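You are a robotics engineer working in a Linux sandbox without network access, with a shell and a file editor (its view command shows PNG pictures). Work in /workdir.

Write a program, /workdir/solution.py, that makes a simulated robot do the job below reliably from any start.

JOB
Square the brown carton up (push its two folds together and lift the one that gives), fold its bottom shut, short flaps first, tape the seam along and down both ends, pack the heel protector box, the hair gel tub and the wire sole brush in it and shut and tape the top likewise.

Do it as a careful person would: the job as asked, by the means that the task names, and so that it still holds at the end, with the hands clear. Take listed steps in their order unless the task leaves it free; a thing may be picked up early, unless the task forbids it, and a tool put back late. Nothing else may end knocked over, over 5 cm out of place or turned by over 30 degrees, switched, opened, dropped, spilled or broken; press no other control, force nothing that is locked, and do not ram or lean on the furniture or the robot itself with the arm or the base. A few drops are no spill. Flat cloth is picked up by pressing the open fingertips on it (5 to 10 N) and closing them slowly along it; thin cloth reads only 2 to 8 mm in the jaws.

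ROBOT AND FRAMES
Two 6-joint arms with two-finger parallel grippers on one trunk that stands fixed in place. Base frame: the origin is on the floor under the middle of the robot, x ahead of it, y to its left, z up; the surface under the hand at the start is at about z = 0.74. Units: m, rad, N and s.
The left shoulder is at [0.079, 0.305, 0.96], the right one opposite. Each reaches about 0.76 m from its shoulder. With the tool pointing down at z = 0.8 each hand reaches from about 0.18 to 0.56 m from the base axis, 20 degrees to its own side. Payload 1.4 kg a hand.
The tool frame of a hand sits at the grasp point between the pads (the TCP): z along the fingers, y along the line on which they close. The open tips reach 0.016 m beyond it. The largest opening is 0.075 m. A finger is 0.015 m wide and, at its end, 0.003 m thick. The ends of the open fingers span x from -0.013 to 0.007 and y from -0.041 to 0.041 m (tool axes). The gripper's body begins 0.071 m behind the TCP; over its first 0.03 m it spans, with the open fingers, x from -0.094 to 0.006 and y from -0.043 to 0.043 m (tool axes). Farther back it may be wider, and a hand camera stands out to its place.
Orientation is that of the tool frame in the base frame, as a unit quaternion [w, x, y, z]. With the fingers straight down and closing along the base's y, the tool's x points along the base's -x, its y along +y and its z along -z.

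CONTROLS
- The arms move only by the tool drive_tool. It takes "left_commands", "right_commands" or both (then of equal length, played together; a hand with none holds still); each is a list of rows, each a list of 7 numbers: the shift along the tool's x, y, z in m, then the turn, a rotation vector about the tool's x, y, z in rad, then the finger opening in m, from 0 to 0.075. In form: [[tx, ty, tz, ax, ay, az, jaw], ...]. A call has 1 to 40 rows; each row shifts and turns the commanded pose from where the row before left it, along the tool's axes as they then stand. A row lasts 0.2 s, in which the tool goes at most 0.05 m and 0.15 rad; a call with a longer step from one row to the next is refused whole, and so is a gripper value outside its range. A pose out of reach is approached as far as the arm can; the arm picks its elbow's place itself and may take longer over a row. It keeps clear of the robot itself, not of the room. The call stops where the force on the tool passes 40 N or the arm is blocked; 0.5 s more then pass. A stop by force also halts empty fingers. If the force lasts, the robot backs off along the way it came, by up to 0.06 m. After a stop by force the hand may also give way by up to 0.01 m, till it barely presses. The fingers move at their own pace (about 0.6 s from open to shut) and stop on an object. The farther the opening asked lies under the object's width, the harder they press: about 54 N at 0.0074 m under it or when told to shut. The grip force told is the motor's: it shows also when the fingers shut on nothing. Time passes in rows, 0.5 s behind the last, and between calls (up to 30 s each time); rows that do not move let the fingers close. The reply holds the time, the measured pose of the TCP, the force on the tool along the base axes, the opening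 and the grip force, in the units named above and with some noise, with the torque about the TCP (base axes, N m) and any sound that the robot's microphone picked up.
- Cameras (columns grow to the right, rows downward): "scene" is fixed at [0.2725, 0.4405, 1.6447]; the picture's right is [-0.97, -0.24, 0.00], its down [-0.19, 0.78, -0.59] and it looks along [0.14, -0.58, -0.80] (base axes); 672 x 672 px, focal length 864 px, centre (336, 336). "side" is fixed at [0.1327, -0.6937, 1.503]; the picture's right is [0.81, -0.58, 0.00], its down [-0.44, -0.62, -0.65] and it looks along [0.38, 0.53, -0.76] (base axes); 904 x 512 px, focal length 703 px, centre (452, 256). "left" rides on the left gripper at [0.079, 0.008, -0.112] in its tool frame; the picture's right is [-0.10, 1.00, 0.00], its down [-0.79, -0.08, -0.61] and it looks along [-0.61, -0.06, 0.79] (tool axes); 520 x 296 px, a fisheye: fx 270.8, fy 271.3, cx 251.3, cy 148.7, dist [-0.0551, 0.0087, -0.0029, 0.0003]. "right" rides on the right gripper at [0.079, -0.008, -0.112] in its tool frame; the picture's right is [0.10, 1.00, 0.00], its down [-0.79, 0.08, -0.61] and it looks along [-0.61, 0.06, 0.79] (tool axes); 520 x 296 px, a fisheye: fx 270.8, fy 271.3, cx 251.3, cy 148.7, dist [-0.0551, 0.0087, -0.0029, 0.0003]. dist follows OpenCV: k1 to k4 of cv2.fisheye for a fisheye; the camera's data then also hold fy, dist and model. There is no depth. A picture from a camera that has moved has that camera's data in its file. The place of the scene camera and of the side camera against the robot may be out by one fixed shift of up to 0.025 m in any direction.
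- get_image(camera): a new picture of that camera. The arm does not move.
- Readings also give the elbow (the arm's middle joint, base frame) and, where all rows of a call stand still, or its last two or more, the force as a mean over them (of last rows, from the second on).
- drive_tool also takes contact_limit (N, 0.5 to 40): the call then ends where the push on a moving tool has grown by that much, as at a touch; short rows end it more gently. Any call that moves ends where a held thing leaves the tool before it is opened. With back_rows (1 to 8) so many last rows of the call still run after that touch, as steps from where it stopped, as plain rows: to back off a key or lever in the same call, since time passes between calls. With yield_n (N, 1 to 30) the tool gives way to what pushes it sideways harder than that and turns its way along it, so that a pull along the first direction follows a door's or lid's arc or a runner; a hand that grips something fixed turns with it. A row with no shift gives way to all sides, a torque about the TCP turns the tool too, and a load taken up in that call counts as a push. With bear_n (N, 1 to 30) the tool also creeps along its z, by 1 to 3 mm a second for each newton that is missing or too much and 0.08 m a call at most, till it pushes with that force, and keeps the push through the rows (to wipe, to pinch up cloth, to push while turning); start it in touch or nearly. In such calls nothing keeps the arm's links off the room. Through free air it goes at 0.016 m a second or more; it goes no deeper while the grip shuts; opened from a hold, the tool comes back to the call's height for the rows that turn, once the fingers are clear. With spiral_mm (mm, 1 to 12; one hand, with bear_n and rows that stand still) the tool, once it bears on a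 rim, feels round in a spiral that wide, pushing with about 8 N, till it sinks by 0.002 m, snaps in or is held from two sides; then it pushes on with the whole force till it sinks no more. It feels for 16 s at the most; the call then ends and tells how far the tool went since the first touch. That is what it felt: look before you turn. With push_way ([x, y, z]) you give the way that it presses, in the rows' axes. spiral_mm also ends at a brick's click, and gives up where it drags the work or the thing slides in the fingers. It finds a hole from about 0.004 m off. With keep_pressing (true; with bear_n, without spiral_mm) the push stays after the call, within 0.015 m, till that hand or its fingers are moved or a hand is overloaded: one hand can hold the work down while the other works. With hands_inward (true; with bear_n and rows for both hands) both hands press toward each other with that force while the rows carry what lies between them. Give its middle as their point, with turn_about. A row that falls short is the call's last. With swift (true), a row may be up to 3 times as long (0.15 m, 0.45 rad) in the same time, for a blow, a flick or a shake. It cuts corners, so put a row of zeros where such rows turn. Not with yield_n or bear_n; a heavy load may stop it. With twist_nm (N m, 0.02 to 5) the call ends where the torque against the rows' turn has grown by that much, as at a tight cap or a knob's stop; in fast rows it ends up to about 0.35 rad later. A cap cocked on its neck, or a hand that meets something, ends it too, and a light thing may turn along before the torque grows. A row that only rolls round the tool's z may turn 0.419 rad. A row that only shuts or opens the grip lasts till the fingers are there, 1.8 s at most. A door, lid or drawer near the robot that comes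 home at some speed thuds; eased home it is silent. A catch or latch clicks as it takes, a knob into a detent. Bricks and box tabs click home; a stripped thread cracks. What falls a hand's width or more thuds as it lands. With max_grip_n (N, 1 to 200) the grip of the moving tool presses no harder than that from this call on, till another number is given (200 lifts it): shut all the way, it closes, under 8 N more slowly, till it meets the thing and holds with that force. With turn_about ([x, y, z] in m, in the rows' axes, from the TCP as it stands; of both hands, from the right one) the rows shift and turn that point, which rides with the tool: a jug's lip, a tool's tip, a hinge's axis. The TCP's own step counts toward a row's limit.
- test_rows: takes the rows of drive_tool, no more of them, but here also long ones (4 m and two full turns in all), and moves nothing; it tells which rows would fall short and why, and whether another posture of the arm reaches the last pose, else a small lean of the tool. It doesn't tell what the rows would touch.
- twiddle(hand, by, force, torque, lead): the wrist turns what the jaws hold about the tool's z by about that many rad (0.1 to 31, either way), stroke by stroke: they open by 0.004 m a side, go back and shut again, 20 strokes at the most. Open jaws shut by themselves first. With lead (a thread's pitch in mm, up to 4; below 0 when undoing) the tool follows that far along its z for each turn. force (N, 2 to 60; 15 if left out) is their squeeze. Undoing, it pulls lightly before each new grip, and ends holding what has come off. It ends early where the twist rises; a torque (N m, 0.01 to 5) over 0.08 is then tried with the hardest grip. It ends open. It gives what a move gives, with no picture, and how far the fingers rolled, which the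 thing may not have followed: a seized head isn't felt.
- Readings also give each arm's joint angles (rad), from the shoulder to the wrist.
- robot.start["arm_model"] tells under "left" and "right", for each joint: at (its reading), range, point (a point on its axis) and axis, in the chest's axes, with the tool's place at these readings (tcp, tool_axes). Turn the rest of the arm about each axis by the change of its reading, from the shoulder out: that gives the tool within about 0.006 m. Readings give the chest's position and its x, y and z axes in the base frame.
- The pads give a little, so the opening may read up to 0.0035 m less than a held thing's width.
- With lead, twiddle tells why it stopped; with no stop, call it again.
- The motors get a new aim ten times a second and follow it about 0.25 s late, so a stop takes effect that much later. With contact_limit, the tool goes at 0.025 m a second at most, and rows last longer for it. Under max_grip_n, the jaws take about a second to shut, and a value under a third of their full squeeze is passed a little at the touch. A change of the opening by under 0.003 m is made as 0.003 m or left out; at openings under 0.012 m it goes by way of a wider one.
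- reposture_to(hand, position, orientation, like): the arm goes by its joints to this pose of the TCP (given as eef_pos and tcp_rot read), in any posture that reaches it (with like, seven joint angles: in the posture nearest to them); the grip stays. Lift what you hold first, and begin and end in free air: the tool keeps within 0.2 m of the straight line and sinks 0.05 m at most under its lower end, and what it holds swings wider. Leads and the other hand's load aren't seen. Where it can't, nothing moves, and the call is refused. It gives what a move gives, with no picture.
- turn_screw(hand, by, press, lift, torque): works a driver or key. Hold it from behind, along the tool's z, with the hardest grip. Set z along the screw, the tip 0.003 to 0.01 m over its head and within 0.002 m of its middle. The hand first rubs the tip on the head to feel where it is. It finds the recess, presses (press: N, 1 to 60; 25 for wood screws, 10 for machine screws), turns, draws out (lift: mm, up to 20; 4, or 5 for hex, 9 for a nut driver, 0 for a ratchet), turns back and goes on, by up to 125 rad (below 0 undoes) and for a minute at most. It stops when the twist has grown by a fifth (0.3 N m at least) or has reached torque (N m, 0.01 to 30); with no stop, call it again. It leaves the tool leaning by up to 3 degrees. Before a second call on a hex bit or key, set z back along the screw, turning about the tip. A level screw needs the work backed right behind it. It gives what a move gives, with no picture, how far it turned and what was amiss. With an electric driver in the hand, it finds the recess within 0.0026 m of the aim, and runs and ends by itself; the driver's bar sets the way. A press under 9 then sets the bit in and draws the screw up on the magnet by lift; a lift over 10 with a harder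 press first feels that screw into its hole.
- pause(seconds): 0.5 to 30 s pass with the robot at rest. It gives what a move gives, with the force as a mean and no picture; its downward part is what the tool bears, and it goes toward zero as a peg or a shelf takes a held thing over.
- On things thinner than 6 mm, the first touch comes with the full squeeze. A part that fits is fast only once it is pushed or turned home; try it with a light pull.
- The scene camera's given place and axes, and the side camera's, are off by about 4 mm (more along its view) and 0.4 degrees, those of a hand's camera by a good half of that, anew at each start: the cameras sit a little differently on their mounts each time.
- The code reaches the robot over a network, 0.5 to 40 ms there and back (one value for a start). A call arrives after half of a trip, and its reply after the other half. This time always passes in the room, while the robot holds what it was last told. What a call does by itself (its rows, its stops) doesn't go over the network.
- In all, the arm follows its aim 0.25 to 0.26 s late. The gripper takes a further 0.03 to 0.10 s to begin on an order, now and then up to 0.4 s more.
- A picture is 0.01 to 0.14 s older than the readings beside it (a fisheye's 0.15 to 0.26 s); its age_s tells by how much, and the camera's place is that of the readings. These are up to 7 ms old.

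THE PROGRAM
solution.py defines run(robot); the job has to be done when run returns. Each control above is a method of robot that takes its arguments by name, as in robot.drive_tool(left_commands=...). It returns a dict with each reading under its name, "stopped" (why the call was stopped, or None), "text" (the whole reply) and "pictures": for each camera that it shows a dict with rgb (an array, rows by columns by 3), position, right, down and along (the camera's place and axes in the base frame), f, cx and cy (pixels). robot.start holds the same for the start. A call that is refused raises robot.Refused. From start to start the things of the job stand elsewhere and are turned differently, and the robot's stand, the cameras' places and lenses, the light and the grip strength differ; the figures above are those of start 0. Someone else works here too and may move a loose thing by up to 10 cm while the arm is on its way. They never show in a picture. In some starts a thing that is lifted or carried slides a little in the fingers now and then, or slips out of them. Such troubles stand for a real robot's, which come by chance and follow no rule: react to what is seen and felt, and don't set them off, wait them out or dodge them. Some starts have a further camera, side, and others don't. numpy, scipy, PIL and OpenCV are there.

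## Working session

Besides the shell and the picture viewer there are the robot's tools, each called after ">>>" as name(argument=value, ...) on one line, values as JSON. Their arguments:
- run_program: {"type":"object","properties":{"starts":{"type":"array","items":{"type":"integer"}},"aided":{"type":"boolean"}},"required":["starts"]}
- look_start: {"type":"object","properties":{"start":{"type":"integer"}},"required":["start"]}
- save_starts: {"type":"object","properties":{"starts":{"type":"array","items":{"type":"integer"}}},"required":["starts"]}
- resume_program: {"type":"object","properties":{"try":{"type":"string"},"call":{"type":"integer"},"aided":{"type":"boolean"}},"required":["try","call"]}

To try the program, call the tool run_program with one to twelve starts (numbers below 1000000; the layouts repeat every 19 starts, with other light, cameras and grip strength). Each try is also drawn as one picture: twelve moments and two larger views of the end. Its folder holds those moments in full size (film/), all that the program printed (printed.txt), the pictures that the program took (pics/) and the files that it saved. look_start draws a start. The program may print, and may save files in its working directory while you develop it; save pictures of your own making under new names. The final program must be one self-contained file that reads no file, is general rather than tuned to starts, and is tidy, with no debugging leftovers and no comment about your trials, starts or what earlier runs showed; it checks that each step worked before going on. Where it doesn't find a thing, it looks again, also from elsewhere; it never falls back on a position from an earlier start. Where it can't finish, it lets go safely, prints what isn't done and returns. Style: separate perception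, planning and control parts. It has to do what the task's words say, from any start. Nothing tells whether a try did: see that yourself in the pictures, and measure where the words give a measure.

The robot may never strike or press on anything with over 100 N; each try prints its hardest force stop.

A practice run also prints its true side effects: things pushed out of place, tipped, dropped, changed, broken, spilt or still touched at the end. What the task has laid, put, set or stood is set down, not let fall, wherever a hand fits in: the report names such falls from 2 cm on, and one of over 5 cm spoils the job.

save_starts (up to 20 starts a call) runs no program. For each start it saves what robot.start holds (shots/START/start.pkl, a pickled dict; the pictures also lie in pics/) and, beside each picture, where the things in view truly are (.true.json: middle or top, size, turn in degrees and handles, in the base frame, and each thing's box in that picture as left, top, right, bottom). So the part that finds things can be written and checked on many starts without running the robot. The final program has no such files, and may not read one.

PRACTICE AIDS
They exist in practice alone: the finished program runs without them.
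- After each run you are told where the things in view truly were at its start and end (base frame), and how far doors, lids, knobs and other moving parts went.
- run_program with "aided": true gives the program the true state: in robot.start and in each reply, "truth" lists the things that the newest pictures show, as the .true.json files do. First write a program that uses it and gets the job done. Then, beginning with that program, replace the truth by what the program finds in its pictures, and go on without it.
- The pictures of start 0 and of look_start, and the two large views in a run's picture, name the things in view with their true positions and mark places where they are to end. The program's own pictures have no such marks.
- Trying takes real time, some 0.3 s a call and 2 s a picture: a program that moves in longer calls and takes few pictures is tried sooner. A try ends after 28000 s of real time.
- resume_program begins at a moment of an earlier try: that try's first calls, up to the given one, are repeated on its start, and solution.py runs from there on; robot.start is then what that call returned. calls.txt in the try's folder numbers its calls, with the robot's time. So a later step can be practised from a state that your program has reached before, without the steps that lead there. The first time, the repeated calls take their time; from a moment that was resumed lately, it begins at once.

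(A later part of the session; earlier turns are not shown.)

```bash
cd /workdir; cat src/d_steps.py
```

```text
# =============================================================================
# The job, step by step
# =============================================================================

# Each hand waits clear of the other one's work, with its camera toward the carton.
PARKS = {"left": pose((0.33, 0.3, 1.04), hand(-0.9, 0.6)), "right": pose((0.28, -0.55, 0.99), hand(0.35, 0.75))}
# Where both arms can do the work: x, y and yaw.
TIPPING_PLACE = (0.46, -0.22, -70 * DEG)
SHUTTING_PLACES = (0.44, -0.21, -56 * DEG), (0.46, -0.22, -56 * DEG)  # for the bottom and for the top
GUN_PLACES = [(0.39, -0.655, 24 * DEG), (0.39, -0.62, 30 * DEG)]


def part(paths, first, last=None):
    return {arm: path[first:last] for arm, path in paths.items()}


class Job:
    def __init__(self, rig, eye):
        self.rig, self.eye = rig, eye
        self.left, self.right = rig.arms

    @property
    def carton(self):
        return self.eye.carton

    def solids(self):
        return [TABLE_TOP, *TRUNK, *self.eye.blocks(), *(self.carton.panels().values() if self.carton else ())]

    @staticmethod
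    def waiting(arm):
        return arm.balls(PARKS[arm.side], OPEN)

    def take(self, arm, path, jaw, name, balls, weight, heavy_at):
        """Grip a thing along the first half of a transfer and lift it."""
        rig = self.rig
        self.park(rig.other(arm))
        self.approach({arm: path}, jaw)
        rig.move(arm, path[1], speed=0.08)
        rig.settle(arm)
        rig.grip(arm, SHUT)
        hold = inverse(arm.pose) @ self.eye.lift(name)
        arm.carry(placed(hold, balls), weight, apply(hold, heavy_at))
        rig.move(arm, path[2], speed=0.08)
        DBG('took', name, arm.width, I(hold[:3, 3], 1000))
        return hold

    def put(self, arm, path, jaw, name, goal):
        """Set the held thing down along the second half of a transfer and leave it."""
        rig = self.rig
        rig.travel(arm, path[3][0], self.solids(), speed=0.18)
        rig.settle(arm)
        rig.move(arm, path[4], speed=0.06)
        arm.carry()
        rig.move(arm, (path[4][0], -Z * 2), speed=0.06)
        rig.move(arm, path[4], jaw=jaw)
        rig.grip(arm, jaw)
        rig.move(arm, path[5], speed=0.1)
        self.eye.set_down(name, goal)
        self.eye.look()

    def park(self, *arms):
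        for arm in arms or self.rig.arms:
            if gap(arm.aim, PARKS[arm.side])[0] > 0.015:
                self.rig.travel(arm, PARKS[arm.side], self.solids(), OPEN)

    def view(self, arm, target):
        path = plan_lookout(arm, target, self.solids(), self.rig.other(arm).balls())
        self.rig.travel(arm, path[0][0] if path else PARKS[arm.side], self.solids(), OPEN)

    def inspect(self, expected, arm):
        """Look at the carton with that hand's camera from close by, once the other hand is out of the way."""
        self.eye.expect(expected)
        self.park(self.rig.other(arm))
        self.view(arm, expected.frame[:3, 3])
        self.eye.look()

    def glance(self, expected):
        """Look at the carton with the hands where they are."""
        self.eye.expect(expected)
        self.eye.look()

    def survey(self):
        """Find all things. Each hand looks at the carton first, which shows how its wrist truly stands."""
        rig, eye = self.rig, self.eye
        self.park()
        eye.look((), ["carton"])
        for arm, name, beside in ((self.left, TUB.name, (0.44, 0.14)), (self.right, "gun", (0.44, -0.55))):
            self.park(rig.other(arm))
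            for target, guess in (("carton", (0.42, -0.2)), (name, beside)):
                self.view(arm, eye.frame(target)[:3, 3] if eye.knows(target) else vec(*guess, TABLE))
                eye.look([arm.side], eye.KINDS)
        for arm, place in ((self.right, (0.6, -0.6)), (self.right, (0.33, -0.65)), (self.right, (0.5, -0.1)),
                           (self.left, (0.58, 0.2)), (self.left, (0.33, 0.2)), (self.left, (0.45, 0.42))):
            missing = [name for name in eye.KINDS if name != "board" and not eye.knows(name)]
            if not missing:
                return
            self.park(rig.other(arm))
            self.view(arm, vec(*place, TABLE))
            eye.look(sought=eye.KINDS)
        raise Trouble("not found: " + ", ".join(missing))

    def approach(self, paths, *jaws):
        """Bring the hands to the first stages of their paths."""
        for (arm, path), jaw in reversed(list(zip(paths.items(), jaws))):
            if path is None:
                raise Trouble("the %s hand cannot get there" % arm.side)
            self.rig.travel(arm, path[0][0], self.solids(), jaw)
        for arm in paths:
            self.rig.settle(arm)

    # ----- the carton as a whole

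    def slide(self, place):
        """Drag the flat carton nearer to where it can be squared."""
        rig, blocks = self.rig, self.eye.blocks()
        plans = ((goal, plan_slide(*rig.arms, self.carton, goal, blocks))
                 for goal in slides_toward(self.carton, place))
        goal, paths = next((plan for plan in plans if plan[1]), (None, None))
        if paths is None:
            raise Trouble("the hands cannot drag the carton on")
        self.approach(paths, SHUT, SHUT)
        rig.follow(part(paths, 1, 3), speed=0.06)
        rig.follow(part(paths, 3, 6), speed=0.08)
        rig.creep(part(paths, 6, 7), most=8)
        for arm in rig.arms:
            arm.trim = np.zeros(6)
        rig.follow(part(paths, 7), speed=0.08)
        self.inspect(goal, self.right)
        DBG('slid', I(self.carton.foot[:2], 1000), round(self.carton.foot[2] / DEG), 'for', I(goal.foot[:2], 1000), round(goal.foot[2] / DEG), *[I(p[0][0][2, :2], 100) for p in paths.values()])

    def squeeze(self, gauge):
        """Push the two folds together, lift the one that gives, and bend the sleeve over till it stays square."""
        left, right, rig, sheet = self.left, self.right, self.rig, self.carton
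        u = sheet.frame[:3, 0]
        paths = plan_squeeze(left, right, sheet, self.eye.blocks(), gauge)
        if paths is None:
            raise Trouble("the hands cannot reach the folds")
        self.approach(paths, SHUT, gauge)
        for i in range(1, 11):
            rig.follow(part(paths, i, i + 1), speed=0.06)
        wider = math.dist(apply(left.pose, TIP), apply(right.pose, TIP)) - math.dist(apply(left.aim, TIP), apply(right.aim, TIP))
        DBG('wider', round(wider, 3))
        if wider > 0.012:
            rig.follow({arm: [arm.pose, path[0]] for arm, path in paths.items()}, speed=0.06)
            self.inspect(sheet, right)
            return
        for i in range(11, 15):
            rig.follow(part(paths, i, i + 1), speed=0.06)
        rig.move(right, paths[right][15])
        rig.move(left, left.aim, shifted(paths[left][0][0], Z * 0.03 - u * 0.06), speed=0.1)
        for stage in paths[right][16:]:
            rig.move(right, stage, speed=0.06)
        rig.move(right, shifted(right.aim, Z * 0.04 + u * 0.02))
        self.inspect(Carton.lying(*sheet.foot, 4 * DEG), right)
        SHOW('squared')

    def square(self):
        arms, blocks = self.rig.arms, self.eye.blocks()
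        place = squaring_place(*arms, self.carton, blocks)
        for gauge in (0.005, 0.008, 0.003):
            for _ in range(4):
                if amiss(self.carton.frame, place.frame) > 0.04 or not plan_squeeze(*arms, self.carton, blocks, gauge):
                    self.slide(place)
            MARK()
            self.squeeze(gauge)
            if self.carton.skew < 30 * DEG:
                return
        raise Trouble("the carton does not open")

    def carry(self, goals):
        """Take the carton by a flap to the first of these places that a hand can reach."""
        rig, blocks = self.rig, self.eye.blocks()
        plans = ((arm, goal, plan_carry(arm, self.carton, goal.frame, blocks, self.waiting(rig.other(arm))))
                 for goal in goals for arm in rig.arms[::-1])
        arm, goal, path = next((plan for plan in plans if plan[2]), (None, None, None))
        if path is None:
            raise Trouble("no hand can carry the carton on")
        DBG('carry', arm.side, cs(goal), arm.note)
        self.park(rig.other(arm))
        self.approach({arm: path}, PINCH_JAW)
        rig.move(arm, path[1], speed=0.06)
        rig.grip(arm, SHUT)
        rig.move(arm, path[2], speed=0.08, spin=0.4)
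        rig.move(arm, *path[3:-2], speed=0.1, spin=0.5)
        rig.settle(arm)
        rig.move(arm, path[-2], speed=0.05)
        rig.grip(arm, PINCH_JAW)
        rig.move(arm, path[-1], speed=0.08)
        self.inspect(goal, arm)
        SHOW('free')

    def nudge(self, place):
        """Push the standing carton nearer to a place."""
        rig, blocks = self.rig, self.eye.blocks()
        plans = ((arm, push, plan_nudge(arm, self.carton, *push, blocks, self.waiting(rig.other(arm))))
                 for push in pushes_toward(self.carton, *place) for arm in rig.arms)
        arm, push, path = next((plan for plan in plans if plan[2]), (None, None, None))
        if path is None:
            raise Trouble("no hand can push the carton on")
        DBG('nudge', arm.side, push, cs(pushed(self.carton, *push)))
        self.park(rig.other(arm))
        self.approach({arm: path}, SHUT)
        rig.move(arm, *path[1:], speed=0.05)
        self.inspect(pushed(self.carton, *push), arm)
        SHOW('nudged')

    def tip_over(self):
        """Lay the standing carton on its far side, or else push it to where that can be done."""
        rig, blocks = self.rig, self.eye.blocks()
        goals = [self.carton.moved(Carton.lying(x, y, yaw * DEG).flipped().frame)
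                 for yaw in (-100, -90) for x in (0.42, 0.45) for y in (-0.22, -0.26)]
        plans = ((goal, plan_clasp(*rig.arms, self.carton, goal.frame, blocks)) for goal in goals)
        goal, paths = next((plan for plan in plans if plan[1]), (None, None))
        if paths is None:
            return self.nudge(TIPPING_PLACE)
        DBG('clasp', cs(goal), self.left.note, self.right.note)
        self.approach(paths, OPEN, OPEN)
        rig.follow(part(paths, 1, 3), speed=0.08)
        for i in range(3, 13):
            rig.follow(part(paths, i, i + 1), speed=0.06, spin=0.4)
        rig.follow(part(paths, 13), speed=0.06)
        self.inspect(goal, self.right)
        SHOW('free')

    def turn_over(self):
        for _ in range(4):
            self.tip_over()
            MARK()
            if self.carton.frame[2, 2] < 0.5:
                break
        self.eye.expect(self.carton.flipped())
        self.carry([self.carton.standing(*SHUTTING_PLACES[1])])

    # ----- the flaps

    def work_in(self, arm, path, steady):
        """Fold a short flap along a path while the other hand keeps to its stage.

        Where the flap's corner jams on a long flap the hand eases off, and the sleeve then slips square.
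        """
        rig = self.rig
        for before, stage in zip(path, path[1:]):
            way = unit(stage[0][:3, 3] - before[0][:3, 3])
            for _ in range(5):
                stopped = rig.creep({arm: [stage], rig.other(arm): [steady]}, most=13, tries=3, near=0.009)
                if not stopped and arm.lag @ way < 0.013:
                    break
                SHOW('jam')
                arm.trim = np.zeros(6)
                rig.move(arm, shifted(arm.aim, -arm.lag - unit(arm.lag + 1e-6 * Z) * 0.006), speed=0.08)
            else:
                raise Trouble("a short flap jams")

    def pinch_crease(self, arm, path):
        rig = self.rig
        rig.creep({arm: path[8:10]}, most=12, near=0.008)
        rig.grip(arm, 0.023)
        SHOW('pinched %.4f' % arm.width)
        rig.grip(arm, 0.052)
        arm.trim = np.zeros(6)
        rig.move(arm, path[10], speed=0.15)

    def crease_left_flap(self):
        """Bend the left flap so far over that it stays down, while the right hand keeps the sleeve square."""
        left, right, rig, blocks = self.left, self.right, self.rig, self.eye.blocks()
        brace = plan_brace(right, self.carton, blocks)
        self.park(left)
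        self.approach({right: brace}, 0.03)
        rig.move(right, brace[1], speed=0.06)
        rig.settle(right)
        rig.grip(right, SHUT)
        rig.move(right, *brace[2:6], speed=0.06, spin=0.4)
        self.glance(self.carton.folded({RIGHT: BRACING}))
        SHOW('braced')
        crease = plan_crease(left, self.carton, LEFT, blocks, *balls_along(right, brace[5:7], 0.004))
        self.approach({left: crease}, CREASE_JAW)
        rig.move(left, crease[1], speed=0.1)
        self.work_in(left, crease[1:8], brace[5])
        right.trim = np.zeros(6)
        rig.move(right, brace[6], speed=0.08, spin=0.5)
        self.pinch_crease(left, crease)
        rig.move(right, brace[7], speed=0.08, spin=0.5)
        rig.grip(right, 0.03)
        rig.move(right, brace[8], speed=0.08)
        self.inspect(self.carton.folded({LEFT: 85 * DEG, RIGHT: 15 * DEG}), left)
        SHOW('creased'); MARK()
        if self.carton.flaps[1][LEFT] < 0.9: raise Trouble('crease')

    def take_long_flap(self, side):
        left, rig = self.left, self.rig
        roll = plan_roll(left, self.carton, side, self.eye.blocks())
        self.approach({left: roll}, 0.036)
        rig.move(left, roll[1], speed=0.08)
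        rig.grip(left, SHUT)
        if left.width < 0.0015:
            raise Trouble("the fingers missed a long flap")
        rig.move(left, roll[2])
        self.glance(self.carton)
        return roll

    def roll_long_flap(self, side, roll):
        left, rig = self.left, self.rig
        left.trim = np.zeros(6)
        rig.move(left, *roll[3:8], roll[7], roll[7], *roll[8:10], speed=0.1, spin=0.5)
        rig.grip(left, 0.016)
        rig.move(left, roll[10], speed=0.08)
        self.eye.expect(self.carton.folded({side: 38 * DEG}))

    def fold_flaps(self):
        left, right, rig, blocks = self.left, self.right, self.rig, self.eye.blocks()
        roll = self.take_long_flap(NEAR)
        tuck = plan_tuck(right, self.carton, blocks, left.balls(), np.vstack(balls_along(left, roll[3:], 0.016)))
        self.approach({right: tuck}, SHUT)
        rig.move(right, tuck[1], speed=0.1)
        self.work_in(right, tuck[1:9], roll[2])
        self.roll_long_flap(NEAR, roll)
        right.trim = np.zeros(6)
        rig.move(right, tuck[-1], speed=0.12)
        self.inspect(self.carton.folded(SHORTS_IN), left)
        SHOW('trapped'); MARK()
        self.roll_long_flap(FAR, self.take_long_flap(FAR))
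        self.inspect(self.carton, left)
        SHOW('rolled')

    def clamp(self):
        path = plan_clamp(self.left, self.carton, self.eye.blocks())
        self.approach({self.left: path}, OPEN)
        for stage, (_, jaw) in zip(path[1:], CLAMPING[1:]):
            self.rig.creep({self.left: [stage]}, most=22, jaws={self.left: [jaw]}, near=0.004, tries=2, strain=LIGHT_STRAIN)
        firmly = (path[-1][0], -Z * 4)
        self.rig.move(self.left, firmly, firmly, firmly, path[-1], strain=LIGHT_STRAIN)
        SHOW('clamp')
        self.glance(self.carton.folded(dict.fromkeys(range(4), 90 * DEG)))
        if min(self.carton.flaps[1]) < 1.3: raise Trouble('clamp')

    # ----- the goods

    def plan_fetch(self, good):
        space = around(self.eye.blocks(but=(good.name, "board")), self.carton, balls=self.waiting(self.left), floors=[self.eye.board])
        return plan_fetch(self.right, good, self.eye.frame(good.name), space)

    def relay(self, good):
        """Put a good down where the right hand can take it."""
        eye = self.eye
        self.park(self.right)
        plan = plan_relay(self.left, self.right, good, eye.frame(good.name), eye.board, eye.blocks(but=(good.name, "board")), self.carton)
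        if not plan:
            raise Trouble("no hand can take the " + good.name)
        goal, path = plan
        self.take(self.left, path, good.jaw, good.name, good.balls, 0.5, np.zeros(3))
        self.put(self.left, path, good.jaw, good.name, goal)
        self.park(self.left)

    def pack(self, good):
        right, rig = self.right, self.rig
        if self.plan_fetch(good) is None:
            self.relay(good)
        self.take(right, self.plan_fetch(good), good.jaw, good.name, good.balls, 0.5, np.zeros(3))
        stow = plan_stow(right, self.carton, good)
        self.approach({right: stow}, None)
        rig.creep({right: stow[1:4]}, most=6, tries=2, near=0.003)
        for stage in stow[4:]:
            rig.move(right, stage, speed=0.05)
            if right.lag[2] < -0.007 or "leant" in rig.reply["text"]:
                rig.move(right, shifted(right.aim, -Z * min(0, right.lag[2] + 0.002)))
                break
        right.carry()
        rig.grip(right, right.width + 0.014)
        rig.move(right, *stow[3::-1], speed=0.08)
        right.trim = np.zeros(6)
        self.inspect(self.carton, right); GOOD(good)

    # ----- the tape

    def plan_gun(self, grips, start, goal):
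        space = around(self.eye.blocks(but=("gun",)), self.carton, balls=self.waiting(self.left))
        return plan_transfer(self.right, grips, start, goal, space, OPEN)

    def move_gun(self, goal):
        path = self.plan_gun(Gun.CARRYING, self.eye.frame("gun"), goal)
        DBG('gun', self.right.note)
        self.take(self.right, path, OPEN, "gun", Gun.BALLS, Gun.WEIGHT, Gun.HEAVY_AT)
        self.put(self.right, path, OPEN, "gun", goal)

    def draw_gun(self, hold, moments):
        """Lead the roller through some moments. Returns the hold, corrected by where the last of them was felt."""
        right = self.right
        for stage in plan_taping(self.carton, hold, moments):
            self.rig.creep({right: [stage]}, most=10, tries=2, speed=0.05)
        if not right.push.any():
            return hold
        way = unit(right.push)
        short = way * (way @ (apply(right.aim, right.point) - apply(right.pose, right.point)))
        return inverse(right.pose) @ shifted(right.pose @ hold, short)

    def tape(self):
        left, right, rig, rack = self.left, self.right, self.rig, self.eye.frame("gun")
        fetch = self.plan_gun(Gun.TAPING, rack, rack)
        hold = self.take(right, fetch, OPEN, "gun", Gun.BALLS, Gun.WEIGHT, Gun.HEAVY_AT)
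        self.clamp()
        right.point = apply(hold, Gun.ROLLER)
        self.approach({right: plan_taping(self.carton, hold, UP_AND_ON)}, None)
        MEM['tape'] = hold, rack, fetch
        MARK()
        self.lay_tape(hold)
        self.put(right, fetch, OPEN, "gun", rack)

    def lay_tape(self, hold):
        left, right, rig, u = self.left, self.right, self.rig, self.carton.frame[:3, 0]
        hold = self.eye.see_held("gun", right, hold)
        if hold is None:
            raise Trouble("the gun is not seen in the hand")
        right.point = apply(hold, Gun.ROLLER)
        self.draw_gun(hold, UP_AND_ON[1:])
        left.trim = np.zeros(6)
        rig.move(left, shifted(left.pose, Z * 0.03 - u * 0.03), shifted(left.pose, Z * 0.06 - u * 0.1), speed=0.1)
        self.park(left)
        hold = self.draw_gun(hold, ALONG)
        right.point = apply(hold, Gun.ROLLER)
        self.draw_gun(hold, OVER)
        MEM['hold'] = hold
        self.tape_down(hold)

    def tape_down(self, hold):
        left, right, rig = self.left, self.right, self.rig
        balls = np.vstack(balls_along(right, plan_taping(self.carton, hold, OVER[-1:] + DOWN + CUTTING[:-1]), Gun.HANDLE))
        steady = plan_steady(left, self.carton, self.eye.blocks(), balls)
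        self.approach({left: steady}, SHUT)
        rig.creep({left: steady[1:]}, tries=2)
        hold = self.draw_gun(hold, DOWN)
        right.point = apply(hold, Gun.ROLLER)
        for stage in plan_taping(self.carton, hold, CUTTING):
            rig.creep({right: [stage]}, tries=1, speed=0.05)
            if "snap" in rig.reply["text"]:
                break
        else:
            raise Trouble("the tape is not cut")
        right.trim = left.trim = np.zeros(6)
        rig.move(right, shifted(right.aim, -self.carton.frame[:3, 0] * 0.03), speed=0.06)
        rig.move(left, steady[0], speed=0.1)
        self.park(left)

    # ----- the whole

    def do(self):
        self.survey()
        self.move_gun(Gun.lying(*GUN_PLACES[0]))
        self.inspect(self.carton, self.right)
        MARK()
        self.square()
        MARK()
        self.carry([self.carton.standing(*SHUTTING_PLACES[0])])
        MARK()
        self.shut()
        self.turn_over()
        MARK()
        for good in GOODS:
            self.pack(good)
        MARK()
        self.shut()

    def shut(self):
        self.crease_left_flap()
        self.fold_flaps()
        MARK()
        self.tape()
        self.inspect(self.carton, self.right)
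        MARK()
```

```bash
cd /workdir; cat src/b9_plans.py
```

```text
# =============================================================================
# Planning: how to hold the hand
# =============================================================================

def spread_turns():
    """Tool axes spread evenly over all ways in which the fingers point down or level."""
    out = []
    for slant in np.arange(0, 100, 9) * DEG:
        for heading in np.linspace(0, 2 * math.pi, max(1, round(36 * math.sin(slant))), endpoint=False):
            lean = rot(vec(math.sin(heading), -math.cos(heading), 0) * slant)
            out += [lean @ hand(roll) for roll in np.arange(-180, 180, 15) * DEG]
    return np.array(out)


TURNS = spread_turns()
TIP = vec(-0.003, 0, 0.016)  # the middle of the ends of the fingers
CAMERA = vec(0.079, 0, -0.112)
OPEN, SHUT, PINCH_JAW = 0.075, 0.0, 0.05
ALL = object()


def turns_about(y, slants=np.arange(-90, 91, 5) * DEG):
    """Tool axes for fingers that close along a level line, either way round."""
    return np.concatenate([rot(np.outer(slants, y)) @ axes(-Z, y * sign) for sign in (1, -1)])


def touching(point, normal, turns, jaw=0.0):
    """Tool poses whose fingertips just touch a face over one of its points."""
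    proud = np.abs(normal @ turns)[..., :2] @ vec(0.007, jaw / 2 + 0.003)
    return pose(point + proud[..., None] * normal - turns @ TIP, turns)


class Stage:
    """One moment of a move: the poses to choose from, the push to exert and what stands round the arm."""

    def __init__(self, poses, space, push=np.zeros(3)):
        self.poses, self.space, self.push = poses, space, push


def choose(arm, stages, jaw, cost=0.0, least=0.0):
    """The pick among the stages' poses that leaves most reach and room, as a path; None where there is none."""
    margin = np.min([arm.kin.margin(s.poses) for s in stages], 0)
    able = np.flatnonzero((margin > 0.05) & np.isfinite(cost))
    if not len(able):
        return None
    margin = np.min([arm.margin(s.poses[able], s.push) for s in stages], 0)
    score = np.where(margin > 0.05, 3 * np.minimum(margin, 0.3), -np.inf) - np.broadcast_to(cost, len(stages[0].poses))[able]
    order = np.argsort(-score)[:2000]
    able, score, held = able[order], score[order], arm.held(jaw)
    room = np.min([s.space.room(arm.body.balls(arm.kin.joints(s.poses[able]), held)) for s in stages], 0)
    score = np.where(room >= least, score + 75 * np.minimum(room, 0.02), -np.inf)
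    best = int(score.argmax())
    arm.note = (round(float(margin[order][best]), 2), round(float(room[best]), 4), round(float(room.max()), 4))
    return [(s.poses[able[best]], s.push) for s in stages] if np.isfinite(score[best]) else None


def around(blocks, carton=None, touched=(), balls=None, floors=()):
    """The blocks, the trunk and the carton as obstacles; fingertips may touch the table, the floors and the panels named."""
    panels = carton.panels() if carton else {}
    touched = panels if touched is ALL else touched
    return Obstacles([*blocks, *TRUNK, *(b for k, b in panels.items() if k not in touched)], balls,
                     [TABLE_TOP, *floors, *(panels[k] for k in touched)])


def clearance(carton, blocks):
    """How far the carton's panels stay from the blocks."""
    grid = np.array([(x, 0, z) for x in (-1, -0.5, 0, 0.5, 1) for z in (-1, 0, 1)])
    points = np.vstack([apply(panel.frame, grid * panel.half) for panel in carton.panels().values()])
    return Obstacles(blocks).distances(np.column_stack([points, np.zeros(len(points))])).min() if blocks else np.inf


def passes(carton, frames, blocks):
    """Whether the carton keeps clear of the blocks on its way through the frames."""
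    return min(clearance(carton.moved(T), blocks) for T in frames) >= min(0.008, clearance(carton, blocks) - 0.001)


def each(choices, turns):
    """Every one of the choices with every one of the turns, as two arrays of equal length."""
    choices = np.asarray(choices, float)
    return np.repeat(choices, len(turns), 0), np.tile(turns, (len(choices), 1, 1))


def balls_along(arm, path, jaw):
    return [arm.balls(T, jaw) for T, _ in path]


def facing(target, heading, slant, distance):
    """The tool pose from which the hand's camera sees a point, clear of the fingers, at a slant from straight down."""
    turn = hand(heading, slant - 21 * DEG)
    sight = hand(heading, slant)[:, 2]
    return pose(target - sight * distance - turn @ CAMERA, turn)


def plan_lookout(arm, target, blocks, balls):
    """A pose for a close look at a point from above, and from farther off if it is in the middle of a tall thing."""
    ahead = math.atan2(*(target - arm.kin.base)[1::-1])
    aside, slant, distance = (a.ravel() for a in np.meshgrid(np.arange(-45, 46, 15) * DEG, np.arange(10, 51, 8) * DEG, (0.33, 0.37, 0.42, 0.47)))
    poses = np.array([facing(target, *choice) for choice in zip(ahead + aside, slant, distance)])
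    cost = 0.6 * np.abs(aside) + np.abs(slant - 22 * DEG) + 3 * np.abs(distance - 0.33 - (target[2] - TABLE))
    return choose(arm, [Stage(poses, around(blocks, balls=balls))], OPEN, cost, 0.025)


# =============================================================================
# Planning: squaring the carton and moving it
# =============================================================================

SQUEEZES = np.array([(2, 8), (3, 16), (5, 20), (9, 20), (14, 20), (20, 18), (28, 16), (38, 14), (50, 11), (65, 9), (80, 8),
                     (92, 6), (102, 3)]) * (DEG, 1)  # opening of the sleeve, and the push between its folds
SQUARING_PLACE = vec(0.435, -0.195, -99 * DEG)  # x, y and yaw
OVERBEND = np.array([105, 115, 125, 135, 141]) * DEG


def amiss(frame, goal):
    """How far a frame is from a goal, turn included."""
    far, turn = gap(frame, goal)
    return far + 0.2 * turn


def slides_toward(sheet, goal):
    """Places for the flat carton that are nearer to a goal, the best first."""
    turn = gap(sheet.frame, goal.frame)[1]
    frames = [shifted(blend(sheet.frame, goal.frame, share), (x, y, 0)) for share in np.array([1, 0.7, 0.45]) * min(1, 1 / max(turn, 1e-6))
              for x in (0, -0.025, 0.025) for y in (0, -0.025, 0.025, -0.06)]
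    return [sheet.moved(T) for T in sorted(frames, key=lambda T: amiss(T, goal.frame))
            if amiss(T, goal.frame) < 0.75 * amiss(sheet.frame, goal.frame)]


def plan_slide(left, right, sheet, goal, blocks):
    """Paths for two fingertips that press on the flat carton and drag it to another place.

    The fingers stand nearly upright on it, for their outer edges do not grip.
    """
    spots = np.array([(x, 0.007, z) for x in (-0.13, -0.065, 0, 0.065, 0.13) for z in (-0.085, 0, 0.085)])
    places = [sheet.moved(blend(sheet.frame, goal.frame, s)) for s in np.linspace(0, 1, 5)]
    if not passes(sheet, [place.frame for place in places], blocks):
        return None
    paths, pivot = {}, None
    for arm, outward in ((left, Y), (right, -Y)):
        spot, turns = each(spots, TURNS[(TURNS[:, 2, 2] < -0.75) & (np.abs(TURNS[:, 2, 1]) < 0.18)])
        cost = 3 + 3 * turns[:, 2, 2] + 2 * np.abs(turns[:, 2, 1]) - 4 * (spot @ (sheet.frame[:3, :3] + goal.frame[:3, :3]).T) @ outward
        if pivot is not None:
            cost = np.where(np.linalg.norm(spot - pivot, axis=1) > 0.16, cost, np.inf)
        others = balls_along(left, paths[left], SHUT) if paths else [None] * 9
        moments = [(places[0], 0.035, 0), (places[0], 0, 0), *((c, 0, 8) for c in places), (goal, 0, 0), (goal, 0.035, 0)]
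        paths[arm] = choose(arm, [Stage(touching(apply(c.frame, spot) + Z * h, Z, turns), around(blocks, c, ALL, balls), -Z * push)
                                  for (c, h, push), balls in zip(moments, others)], SHUT, cost, 0.004)
        if paths[arm] is None:
            return None
        pivot = apply(inverse(sheet.frame), apply(paths[arm][1][0], TIP))
    return paths


def plan_squeeze(left, right, sheet, blocks, gauge, least=0.0):
    """Paths that push the folds together: the left fingertip stays on the table and the right one lifts its fold.

    A fold gives only if it is pushed at the height of its crease. Both hands lean outward with one finger on the table,
    so that the edge of the other finger is at that height; gauge is the opening of the right hand for this. The right
    one goes on alone till the sleeve is bent so far over that it springs back to square, and then lets it come up.
    """
    u = sheet.frame[:3, 0]
    v = np.cross(Z, u)
    near_fold = vec(*sheet.foot[:2], TABLE + Carton.CARD) - u * Carton.LENGTH / 2
    yaws, signs = np.tile(np.arange(-24, 25, 4) * DEG, 2), np.repeat([1, -1], 13)

    def wall(opening):
        return u * math.cos(opening) + Z * math.sin(opening)

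    def diagonal(opening):
        return u * Carton.LENGTH + wall(opening) * Carton.WIDTH

    def stage(edge, slant, jaw, opening, push):
        turns = rot(np.outer(yaws, Z)) @ rot(v * slant) @ axes(-Z, np.outer(signs, u))
        to_edge = TIP - np.sign(slant) * np.outer(signs, Y) * (jaw / 2 + 0.003)
        back = np.sign(slant) * np.outer(0.007 * np.abs(np.sin(yaws)), u)
        sleeve = Carton.lying(*sheet.foot, math.pi / 2 - opening)
        return Stage(pose(edge + back - (turns @ to_edge[..., None])[..., 0], turns), around(blocks, sleeve, ALL), push)

    def far_stage(opening, push, offset=0.0):
        slant = np.interp(opening, (50 * DEG, 135 * DEG), (35 * DEG, 12 * DEG))
        return stage(near_fold + diagonal(opening) + offset, slant, gauge, opening, push)

    flat, lean = SQUEEZES[0, 0], 33 * DEG
    stages = [stage(near_fold + Z * h - u * 0.016, -lean, SHUT, flat, -Z * push) for h, push in ((0.04, 0), (0, 3))]
    stages += [stage(near_fold, -lean, SHUT, min(a, 85 * DEG), unit(diagonal(a)) @ u * u * push - Z * 3) for a, push in SQUEEZES]
    near = choose(left, stages, SHUT, np.abs(yaws), least)
    stages = [far_stage(flat, -Z * push, Z * h + u * 0.016) for h, push in ((0.04, 0), (0, 3))]
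    stages += [far_stage(a, -unit(diagonal(a)) * push - Z * 3 * (a == flat)) for a, push in SQUEEZES]
    stages += [far_stage(a, -wall(a) * 6 + np.cross(wall(a), v) * 4.5) for a in OVERBEND]
    stages += [far_stage(a * DEG, -wall(a * DEG) * push, Z * h) for a, push, h in ((120, 3, 0), (100, 1, 0.003), (85, 0, 0.01))]
    far = choose(right, stages, gauge, np.abs(yaws), least)
    return None if near is None or far is None else {left: near, right: far}


def squaring_place(left, right, sheet, blocks):
    """The flat carton at the place nearest to the best one where the hands have room to square it."""
    best = Carton.lying(*SQUARING_PLACE, sheet.skew)
    places = [Carton.lying(*(SQUARING_PLACE + vec(x, y, yaw * DEG)), sheet.skew)
              for x in (0, -0.015, 0.015, 0.03) for y in (0, 0.015, -0.015, 0.03, -0.03, -0.045) for yaw in (0, -6, 6)]
    places.sort(key=lambda place: amiss(place.frame, best.frame))
    return next((place for least in (0.01, 0.004) for place in places
                 if clearance(place, blocks) > 1.5 * least and plan_squeeze(left, right, place, blocks, 0.005, least)), best)


def pinches(offsets):
    """Ways to pinch a flap over its free edge, in the flap's frame, and how far along the edge each of them is."""
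    slants = np.arange(-75, 76, 5) * DEG
    inward = np.outer(np.sin(slants), X) - np.outer(np.cos(slants), Z)
    along, turns = each(offsets, np.concatenate([axes(inward, Y), axes(inward, -Y)]))
    return along, pose(np.outer(along, X) + vec(0, Carton.CARD / 2, 0.048), turns)


def plan_carry(arm, carton, goal, blocks, balls):
    """A path for a hand that pinches a long flap at the +z end, lifts the carton, turns it and sets it down.

    The hand cannot be held level near the table, so it bends the flap of a lying carton up a little as it takes it.
    """
    lying = carton.frame[2, 2] < 0.5
    level = TABLE + 0.15 if lying else carton.frame[2, 3] + 0.02
    lifted = [shifted(T, Z * (level - T[2, 3])) for T in (carton.frame, goal)]
    places = [*(blend(*lifted, s) for s in np.linspace(0.2 * lying, 1, 7)), shifted(goal, -Z * 0.003)]
    if not passes(carton, places, blocks):
        return None
    along, pinch = pinches(np.arange(-0.06, 0.061, 0.02))
    bend = -18 * DEG * lying
    moments = [(carton.frame, bend, 0.055), (carton.frame, bend, 0), *((T, 0, 0) for T in places), (places[-1], 0, 0.055)]
    for side in (FAR,) if lying else (FAR, NEAR):
        stages = []
        for T, angle, back in moments:
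            there = carton.moved(T)
            solid = [panel for key, panel in there.panels().items() if key != (side, 1)]
            grip = there.flap(side, 1, there.flaps[1][side] + angle) @ pinch @ pose(-Z * back)
            stages.append(Stage(grip, around(blocks + solid, balls=balls)))
        path = choose(arm, stages, PINCH_JAW, 6 * np.abs(along) + 0.5 * np.abs(pinch[:, 0, 2]), 0.002)
        if path:
            return path
    return None


def pushed(carton, side, aside, distance):
    """The standing carton after a push on a wall, so far from the wall's middle along its x."""
    wall = carton.wall(side)
    swing = -aside / 0.0078
    turn = swing * distance / (1 + abs(swing * aside))
    pivot = carton.frame[:3, 3] + wall[:3, 0] / swing
    return carton.moved(turn_about(pivot, Z * turn) @ carton.frame)


def pushes_toward(carton, x, y, yaw):
    """The pushes that bring the standing carton nearer to a place, the best first."""
    goal = carton.standing(x, y, yaw).frame
    pushes = [(side, share * carton.span(side), distance) for side in (LEFT, NEAR, RIGHT)
              for share in (-0.37, -0.15, 0.15, 0.37) for distance in np.arange(0.015, 0.11, 0.015)]
    rated = sorted((amiss(pushed(carton, *push).frame, goal), push) for push in pushes)
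    return [push for left_over, push in rated if left_over < amiss(carton.frame, goal)]


def plan_nudge(arm, carton, side, aside, distance, blocks, balls):
    """A path for a fingertip that gives such a push."""
    states = [pushed(carton, side, aside, d) for d in np.linspace(0, distance, 5)]
    if not passes(carton, [state.frame for state in states], blocks):
        return None
    moments = [(states[0], 0.025), (states[0], 0.012), *((state, 0) for state in states), (states[-1], 0.025)]
    stages = [Stage(touching(apply(state.wall(side), (aside, Carton.CARD + off, -0.01)), state.wall(side)[:3, 1], TURNS),
                    around(blocks, state, [(side, 0)], balls)) for state, off in moments]
    return choose(arm, stages, SHUT, 1 + TURNS[:, :, 2] @ states[2].wall(side)[:3, 1], 0.004)


def plan_clasp(left, right, carton, goal, blocks):
    """Paths for two hands that clasp the standing carton by its end walls and lay it on its far side.

    Only the pads grip the card, so each hand is open across a near corner, with the end of its outer pad on the wall.
    The carton is turned only part way in the air, and then rolled on over its edge.
    """
    edge = vec(0, Carton.WIDTH / 2 + Carton.CARD, -Carton.HINGE[1] - Carton.FLAP)
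    landing = [shifted(goal @ turn_about(edge, X * a * DEG), -Z * 0.004) for a in (28, 19, 10, 0)]
    turning = [blend(carton.frame, landing[0], s) for s in np.linspace(0, 1, 6)]
    places = [carton.frame, *(shifted(T, Z * (TABLE + 0.018 - apply(T, edge)[2])) for T in turning), *landing]
    if not passes(carton, places, blocks):
        return None
    moments = [(places[0], 0.018, 0), (places[0], 0, 0), *((T, 0, 9) for T in places), (places[-1], 0, 0), (goal, 0.018, 0)]
    spin, sign, first, last, cant = (a.reshape(-1, 1) for a in np.meshgrid(
        np.arange(0, 360, 10) * DEG, (1, -1), *[np.array([28, 40, 52]) * DEG] * 2, np.arange(-16, 17, 8) * DEG))
    pad = TIP - sign * Y * OPEN / 2 - np.sign(cant) * X * 0.007
    paths = {}
    for arm, side, out in ((left, LEFT, -X), (right, RIGHT, X)):
        stages = []
        for i, (T, off, push) in enumerate(moments):
            slant = sign * (last + (first - last) * np.interp(i, (3, 8), (1, 0)))
            turns = moments[min(i, 9)][0][:3, :3] @ rot(spin * out) @ axes(-out, Z) @ rot(slant * X) @ rot(cant * Y)
            spot = apply(T, out * (Carton.LENGTH / 2 + Carton.CARD + off) + vec(0, -0.037, 0.008))
            stages.append(Stage(pose(spot - (turns @ pad[..., None])[..., 0], turns),
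                                around(blocks, carton.moved(T), [(side, 0)]), -T[:3, :3] @ out * push))
        paths[arm] = choose(arm, stages, OPEN, (np.abs(cant) + 0.3 * np.abs(first - last))[:, 0], 0.004)
        if paths[arm] is None:
            return None
    return paths


# =============================================================================
# Planning: shutting the flaps
# =============================================================================

SHORTS_IN = {LEFT: 90 * DEG, RIGHT: 90 * DEG}
BRACING = 42 * DEG  # from this angle on a short flap keeps the sleeve square
CREASE_JAW = 0.064


def plan_roll(arm, carton, side, blocks):
    """A path for fingers that pinch a long flap at its left end, turn it in about its hinge and let it come back.

    They point nearly along the hinge, or the broad side of the hand would meet the opposite flap.
    """
    along = np.sign(carton.flap(side, 1)[:3, 0] @ carton.frame[:3, 0])
    slants = np.arange(65, 111, 2.5) * DEG
    inward = np.outer(np.sin(slants), X * along) - np.outer(np.cos(slants), Z)
    pinch = pose((-along * 0.083, Carton.CARD / 2, 0.044), np.concatenate([axes(inward, Y), axes(inward, -Y)]))
    back = pinch @ pose(-Z * 0.05)
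    first = carton.flaps[1][side]
    moments = [(first, back, 0), (first, pinch, 0), (first, pinch, 5)]
    moments += [(a, pinch, 7) for a in np.linspace(first, 82 * DEG, 6)[1:]]
    moments += [(66 * DEG, pinch, 4), (42 * DEG, pinch, 0), (42 * DEG, back, 0)]
    stages = []
    for angle, grip, push in moments:
        state = carton.folded({**SHORTS_IN, side: angle})
        solid = [panel for key, panel in state.panels().items() if key not in ((side, 1), (side, 0), (LEFT, 1), (LEFT, 0))]
        stages.append(Stage(state.flap(side, 1) @ grip, around(blocks + solid), -Z * push))
    return choose(arm, stages, 0.01, 2 * np.tile(np.abs(slants - 85 * DEG), 2), 0.004)


def plan_brace(arm, carton, blocks):
    """A path for fingers that pinch the right flap and turn it part way in, where it keeps the sleeve square.

    The hand slants far to the near side, to leave room for the other one.
    """
    _, pinch = pinches([0.025 * np.sign(carton.flap(RIGHT, 1)[:3, 0] @ carton.frame[:3, 1])])
    square = Carton(carton.frame, 0.0, carton.flaps)
    first = carton.flaps[1][RIGHT]
    moments = [(carton, first, 0.05, 0), (carton, first, 0, 0), (square, first, 0, 2),
               *((square, a, 0, 2) for a in np.linspace(first, max(first, BRACING), 4)[1:]),
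               *((square, max(first, 15 * DEG), *rest) for rest in ((0, 4), (0, 0), (0.05, 0)))]
    stages = []
    for state, angle, back, push in moments:
        solid = [panel for key, panel in state.panels().items() if key != (RIGHT, 1)]
        stages.append(Stage(state.flap(RIGHT, 1, angle) @ shifted(pinch, Z * back), around(blocks + solid), -Z * push))
    return choose(arm, stages, 0.02, 10 * np.abs(stages[2].poses[:, :3, 2] @ carton.frame[:3, 1] - 0.8))


def plan_crease(arm, carton, side, blocks, early, late):
    """A path for open fingers that fold a short flap in and then pinch it against its wall, so that it stays down.

    One finger leads the flap and the other ends up outside the wall. The balls of the other arm are given for the time
    till the flap is level and for the time after.
    """
    wall, f = carton.wall(side), carton.frame[:3, 1]
    out = wall[:3, 1]
    turns = np.array([rot(out * pitch) @ rot(np.cross(Z, out) * lean) @ axes(-Z, out * sign) for sign in (1, -1)
                      for pitch in np.arange(-50, 51, 5) * DEG for lean in np.arange(5, 26, 5) * DEG])
    aside, turns = each(np.arange(-0.02, 0.031, 0.01), turns)
    inward = -turns[:, :, 1] * np.sign(turns[:, :, 1] @ out)[:, None]

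    def stage(angle, point, finger, balls):
        state = carton.folded({side: angle})
        poses = pose(point + np.outer(aside, f) - inward * finger - turns @ TIP, turns)
        return Stage(poses, around(blocks, state, [(side, 1)], balls))

    angles = np.linspace(min(carton.flaps[1][side], 90 * DEG), 90 * DEG, 6)
    stages = [stage(a, apply(carton.flap(side, 1, a), (0, Carton.CARD + off, 0.05)), CREASE_JAW / 2 + 0.004, early)
              for a, off in zip([angles[0], *angles], [0.016] + [0] * 6)]
    for angle, depth in ((110, 0.025), (130, 0.046), (130, -0.08)):
        stages.append(stage(angle * DEG, apply(wall, (0, -0.011, Carton.HINGE[0] - depth)), 0.0, late))
    stages.insert(0, Stage(shifted(stages[0].poses, Z * 0.03 + out * 0.01), stages[0].space))
    return choose(arm, stages, CREASE_JAW, 10 * np.abs(aside) + 2 * np.abs(inward[:, 2] - 0.25))


def plan_tuck(arm, carton, blocks, early, late):
    """A path for a fingertip that folds the right flap in and keeps it down while the near flap is turned over it.

    The balls of the other arm are given for the time before and the time after the short flap is down.
    """
    aside, turns = each((0.015, 0.025), TURNS[TURNS[:, 2, 2] < -0.6])

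    def stage(angle, off, near, balls):
        state = carton.folded({RIGHT: angle, NEAR: near})
        flap = state.flap(RIGHT, 1)
        share = np.clip(angle / (80 * DEG), 0, 1)
        point = apply(flap, (0, Carton.CARD + off, 0.047)) + np.outer(share * aside, carton.frame[:3, 1])
        return Stage(touching(point, flap[:3, 1], turns), around(blocks, state, [(RIGHT, 1)], balls))

    angles = np.linspace(min(carton.flaps[1][RIGHT], 80 * DEG), 102 * DEG, 7)
    stages = [stage(a, off, 0, early) for a, off in zip([angles[0], *angles], [0.018] + [0] * 7)]
    stages += [stage(angles[-1], 0, near * DEG, late) for near in (45, 80)]
    stages.append(Stage(shifted(stages[-1].poses, Z * 0.08), stages[-1].space))
    stages.insert(0, Stage(shifted(stages[0].poses, Z * 0.03 + carton.frame[:3, 0] * 0.01), stages[0].space))
    facing = -turns[:, :, 2] @ carton.flap(RIGHT, 1, angles[0])[:3, 1]
    return choose(arm, stages, SHUT, np.where(facing > 0.05, 1 + turns[:, 2, 2], np.inf), 0.002)


CLAMPING = [(0.075, OPEN), (0.035, OPEN), (0.025, 0.058), (0.014, 0.038), (0.005, 0.027), (-0.002, 0.027)]  # height, opening


def plan_clamp(arm, carton, blocks):
    """A path for open fingers that come down on both long flaps and draw together as these shut."""
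    u, f = carton.frame[:3, 0], carton.frame[:3, 1]
    turns = turns_about(f)
    shut = around(blocks, carton.folded(dict.fromkeys(range(4), 90 * DEG)), ALL)
    seam = apply(carton.frame, (-0.06, 0, Carton.HINGE[1] + Carton.CARD))
    stages = [Stage(touching(seam + Z * height, Z, turns), shut) for height, _ in CLAMPING]
    stages.append(Stage(stages[-1].poses, shut, -Z * 14))
    path = choose(arm, stages, 0.06, 2 * np.abs(turns[:, :, 2] @ u - 0.65))
    return path and path[:-1]


# =============================================================================
# Planning: taping
# =============================================================================

_END, _TOP = Carton.LENGTH / 2 + Carton.CARD + Gun.RADIUS, Carton.HINGE[1] + Carton.CARD + Gun.RADIUS
# The roller's x and z on the carton, the gun's tilt in degrees, and its push along x and downward.
UP_AND_ON = [(_END + 0.03, 0, 0, 0, 0), (_END, 0, 0, 0, 0), *((_END - 0.005, z, 0, -5, 0) for z in (0, 0.02, 0.04)),
             (_END - 0.005, _TOP - 0.005, 0, -2, 0), (0.095, _TOP + 0.002, 5, 0, 0), (0.07, _TOP, 8, 0, 0),
             (0.06, _TOP, 10, 0, 4), *((x, _TOP, 12, 0, 8) for x in (0.05, 0.03, 0.01))]
ALONG = [(x, _TOP, tilt, 0, 8) for x, tilt in ((-0.015, 22), (-0.04, 33), (-0.06, 44), (-0.08, 55))]
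OVER = [(-0.097, _TOP, 58, 0, 5), (-0.115, _TOP - 0.002, 60, 0, 1), (-_END - 0.01, 0.04, 62, 0, 0), (-_END - 0.006, 0.022, 62, 0, 0)]
DOWN = [(-_END, z, 62, 5, 0) for z in (0.022, 0.011, 0)]
CUTTING = [(-_END, 0, tilt, 2, 0) for tilt in (52, 44, 36, 28, 20)]


def plan_taping(carton, hold, moments):
    """The path of the hand for some moments of the taping; hold is the gun's frame in the hand's."""
    u = carton.frame[:3, 0]
    path = []
    for x, z, tilt, along, down in moments:
        turn = rot(np.cross(u, Z) * tilt * DEG) @ np.column_stack([-Z, u, np.cross(u, Z)])
        path.append((pose(apply(carton.frame, (x, 0, z)) - turn @ Gun.ROLLER, turn) @ inverse(hold), u * along - Z * down))
    return path


def plan_steady(arm, carton, blocks, balls):
    """A path for a fingertip that presses the shut carton on the table, beside the tape."""
    spot, turns = each([(x, y, Carton.HINGE[1] + Carton.CARD) for x in (-0.03, 0, 0.03, 0.06) for y in (0, 0.035)], TURNS[::2])
    space = around(blocks, carton, ALL, balls)
    stages = [Stage(touching(apply(carton.frame, spot) + Z * h, Z, turns), space, -Z * push) for h, push in ((0.03, 0), (0, 0), (0, 13))]
    return choose(arm, stages, SHUT, 1.5 * (1 + turns[:, 2, 2]), 0.004)


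# =============================================================================
# Planning: taking things and setting them down
# =============================================================================

STOWING_TILT = 12


def taking(grips, space):
    """The stages in which a thing is taken at one of the tool poses and lifted."""
    return [Stage(T, space) for T in (grips @ pose(-Z * 0.07), grips, shifted(grips, Z * 0.04))]


def plan_transfer(arm, grips, start, goal, space, jaw, cost=0.0):
    """A path that takes a thing by one of the grips, lifts it, sets it down at the goal and leaves it."""
    return choose(arm, taking(start @ grips, space) + taking(goal @ grips, space)[::-1], jaw, cost, 0.002)


def good_grips(point, tilts, leans=(0,)):
    """Grips across a good at a point, with the hand's camera toward its +x and raised by the tilts (degrees)."""
    turns = np.array([rot(X * lean * DEG) @ hand(math.pi) @ rot(Y * tilt * DEG) for tilt in tilts for lean in leans])
    return pose(point - turns @ TIP, turns)


def plan_stow(arm, carton, good):
    """A path that lowers a good to its slot in the carton.

    The hand only just fits between the short flaps: tilted, with its camera over the one that is nearer to the slot.
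    """
    yaws, end = np.arange(-8, 9, 2) * DEG, np.sign(good.slot[0])
    floor = Carton.CARD - Carton.HINGE[1] + good.grip[2]
    space = around([], carton, [(side, -1) for side in range(4)])
    entering = [((0.05 * end, y, floor + height), lean * DEG) for y, height, lean in ((0.004, 0.19, 16), (0.008, 0.135, 10), (0.005, 0.09, 4))]
    moments = entering + [((*good.slot, floor + height), good.lean) for height in (0.045, 0.03, 0.018, 0.008, 0)]
    stages = [Stage(carton.frame @ pose(place, rot(X * lean) @ rot(np.outer(yaws + math.pi * (end < 0), Z)))
                    @ good_grips(np.zeros(3), [STOWING_TILT]), space) for place, lean in moments]
    return choose(arm, stages, good.size[1], 8 * np.abs(yaws), -0.02)


def fetching_grips(good):
    """The grips by which a good can be stowed, and what speaks against each."""
    grips = good_grips(good.grip, STOWING_TILT + np.array([-6, 0, 6]), (-12, -6, 0, 6, 12))
    cost = 5 * np.abs(grips[:, 2, 0] - math.sin(STOWING_TILT * DEG)) + 5 * np.abs(grips[:, 2, 1])
    return (good.alike[:, None] @ grips).reshape(-1, 4, 4), np.tile(cost, len(good.alike))


def plan_fetch(arm, good, frame, space):
    grips, cost = fetching_grips(good)
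    return choose(arm, taking(frame @ grips, space), good.jaw, cost, 0.002)


def plan_relay(giver, taker, good, frame, board, blocks, carton):
    """A place where one hand can put a good down within reach of the other, and the path for that."""
    places = np.array([pose((x, y, TABLE), rot(Z * yaw)) for x in np.arange(0.3, 0.52, 0.03) for y in np.arange(-0.09, 0.2, 0.03)
                       for yaw in np.arange(0, 360, 20) * DEG])
    outline = np.array([(x, y, 0.004, 0) for x in (-0.5, -0.25, 0, 0.25, 0.5) for y in (-0.5, 0.5)]) * (*good.size[:2], 1, 1)
    on_board = (np.abs(placed(inverse(board.frame) @ places, outline)[..., :2]) < board.half[:2] - 0.006).all((1, 2))
    places[on_board, 2, 3] += 2 * board.half[2]
    clear = [Obstacles(these).distances(placed(places, outline)).min((1, 2)) for these in ([*blocks, *carton.panels().values()], [board])]
    places = places[(clear[0] > 0.025) & (on_board | (clear[1] > 0.015))]
    space = around(blocks, carton, floors=[board])
    grips, cost = fetching_grips(good)
    poses = places[:, None] @ grips[cost < 0.01][::max(1, len(good.alike) // 4)]
    margin = np.min([taker.kin.margin(stage.poses) for stage in taking(poses, space)], 0)
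    roomy = space.room(taker.body.balls(taker.kin.joints(poses), taker.held(good.jaw))) > 0.002
    margin = np.where(roomy, margin, 0).max(1)
    places, margin = places[margin > 0.2], margin[margin > 0.2]
    grips = (good.alike[::max(1, len(good.alike) // 8), None] @ good_grips(good.grip * Z, range(-40, 41, 10), range(-20, 21, 10))).reshape(-1, 4, 4)
    grips = grips[np.min([giver.kin.margin(stage.poses) for stage in taking(frame @ grips, space)], 0) > 0.05]
    which, grips = each(range(len(places)), grips)
    which = which.astype(int)
    cost = 2 + 2 * grips[:, 2, 2] + 3 * np.abs(grips[:, 2, 1]) - 3 * np.minimum(margin[which], 0.4)
    path = len(which) and plan_transfer(giver, grips, frame, places[which], space, good.jaw, cost)
    return path and (path[4][0] @ inverse(path[1][0]) @ frame, path)
```

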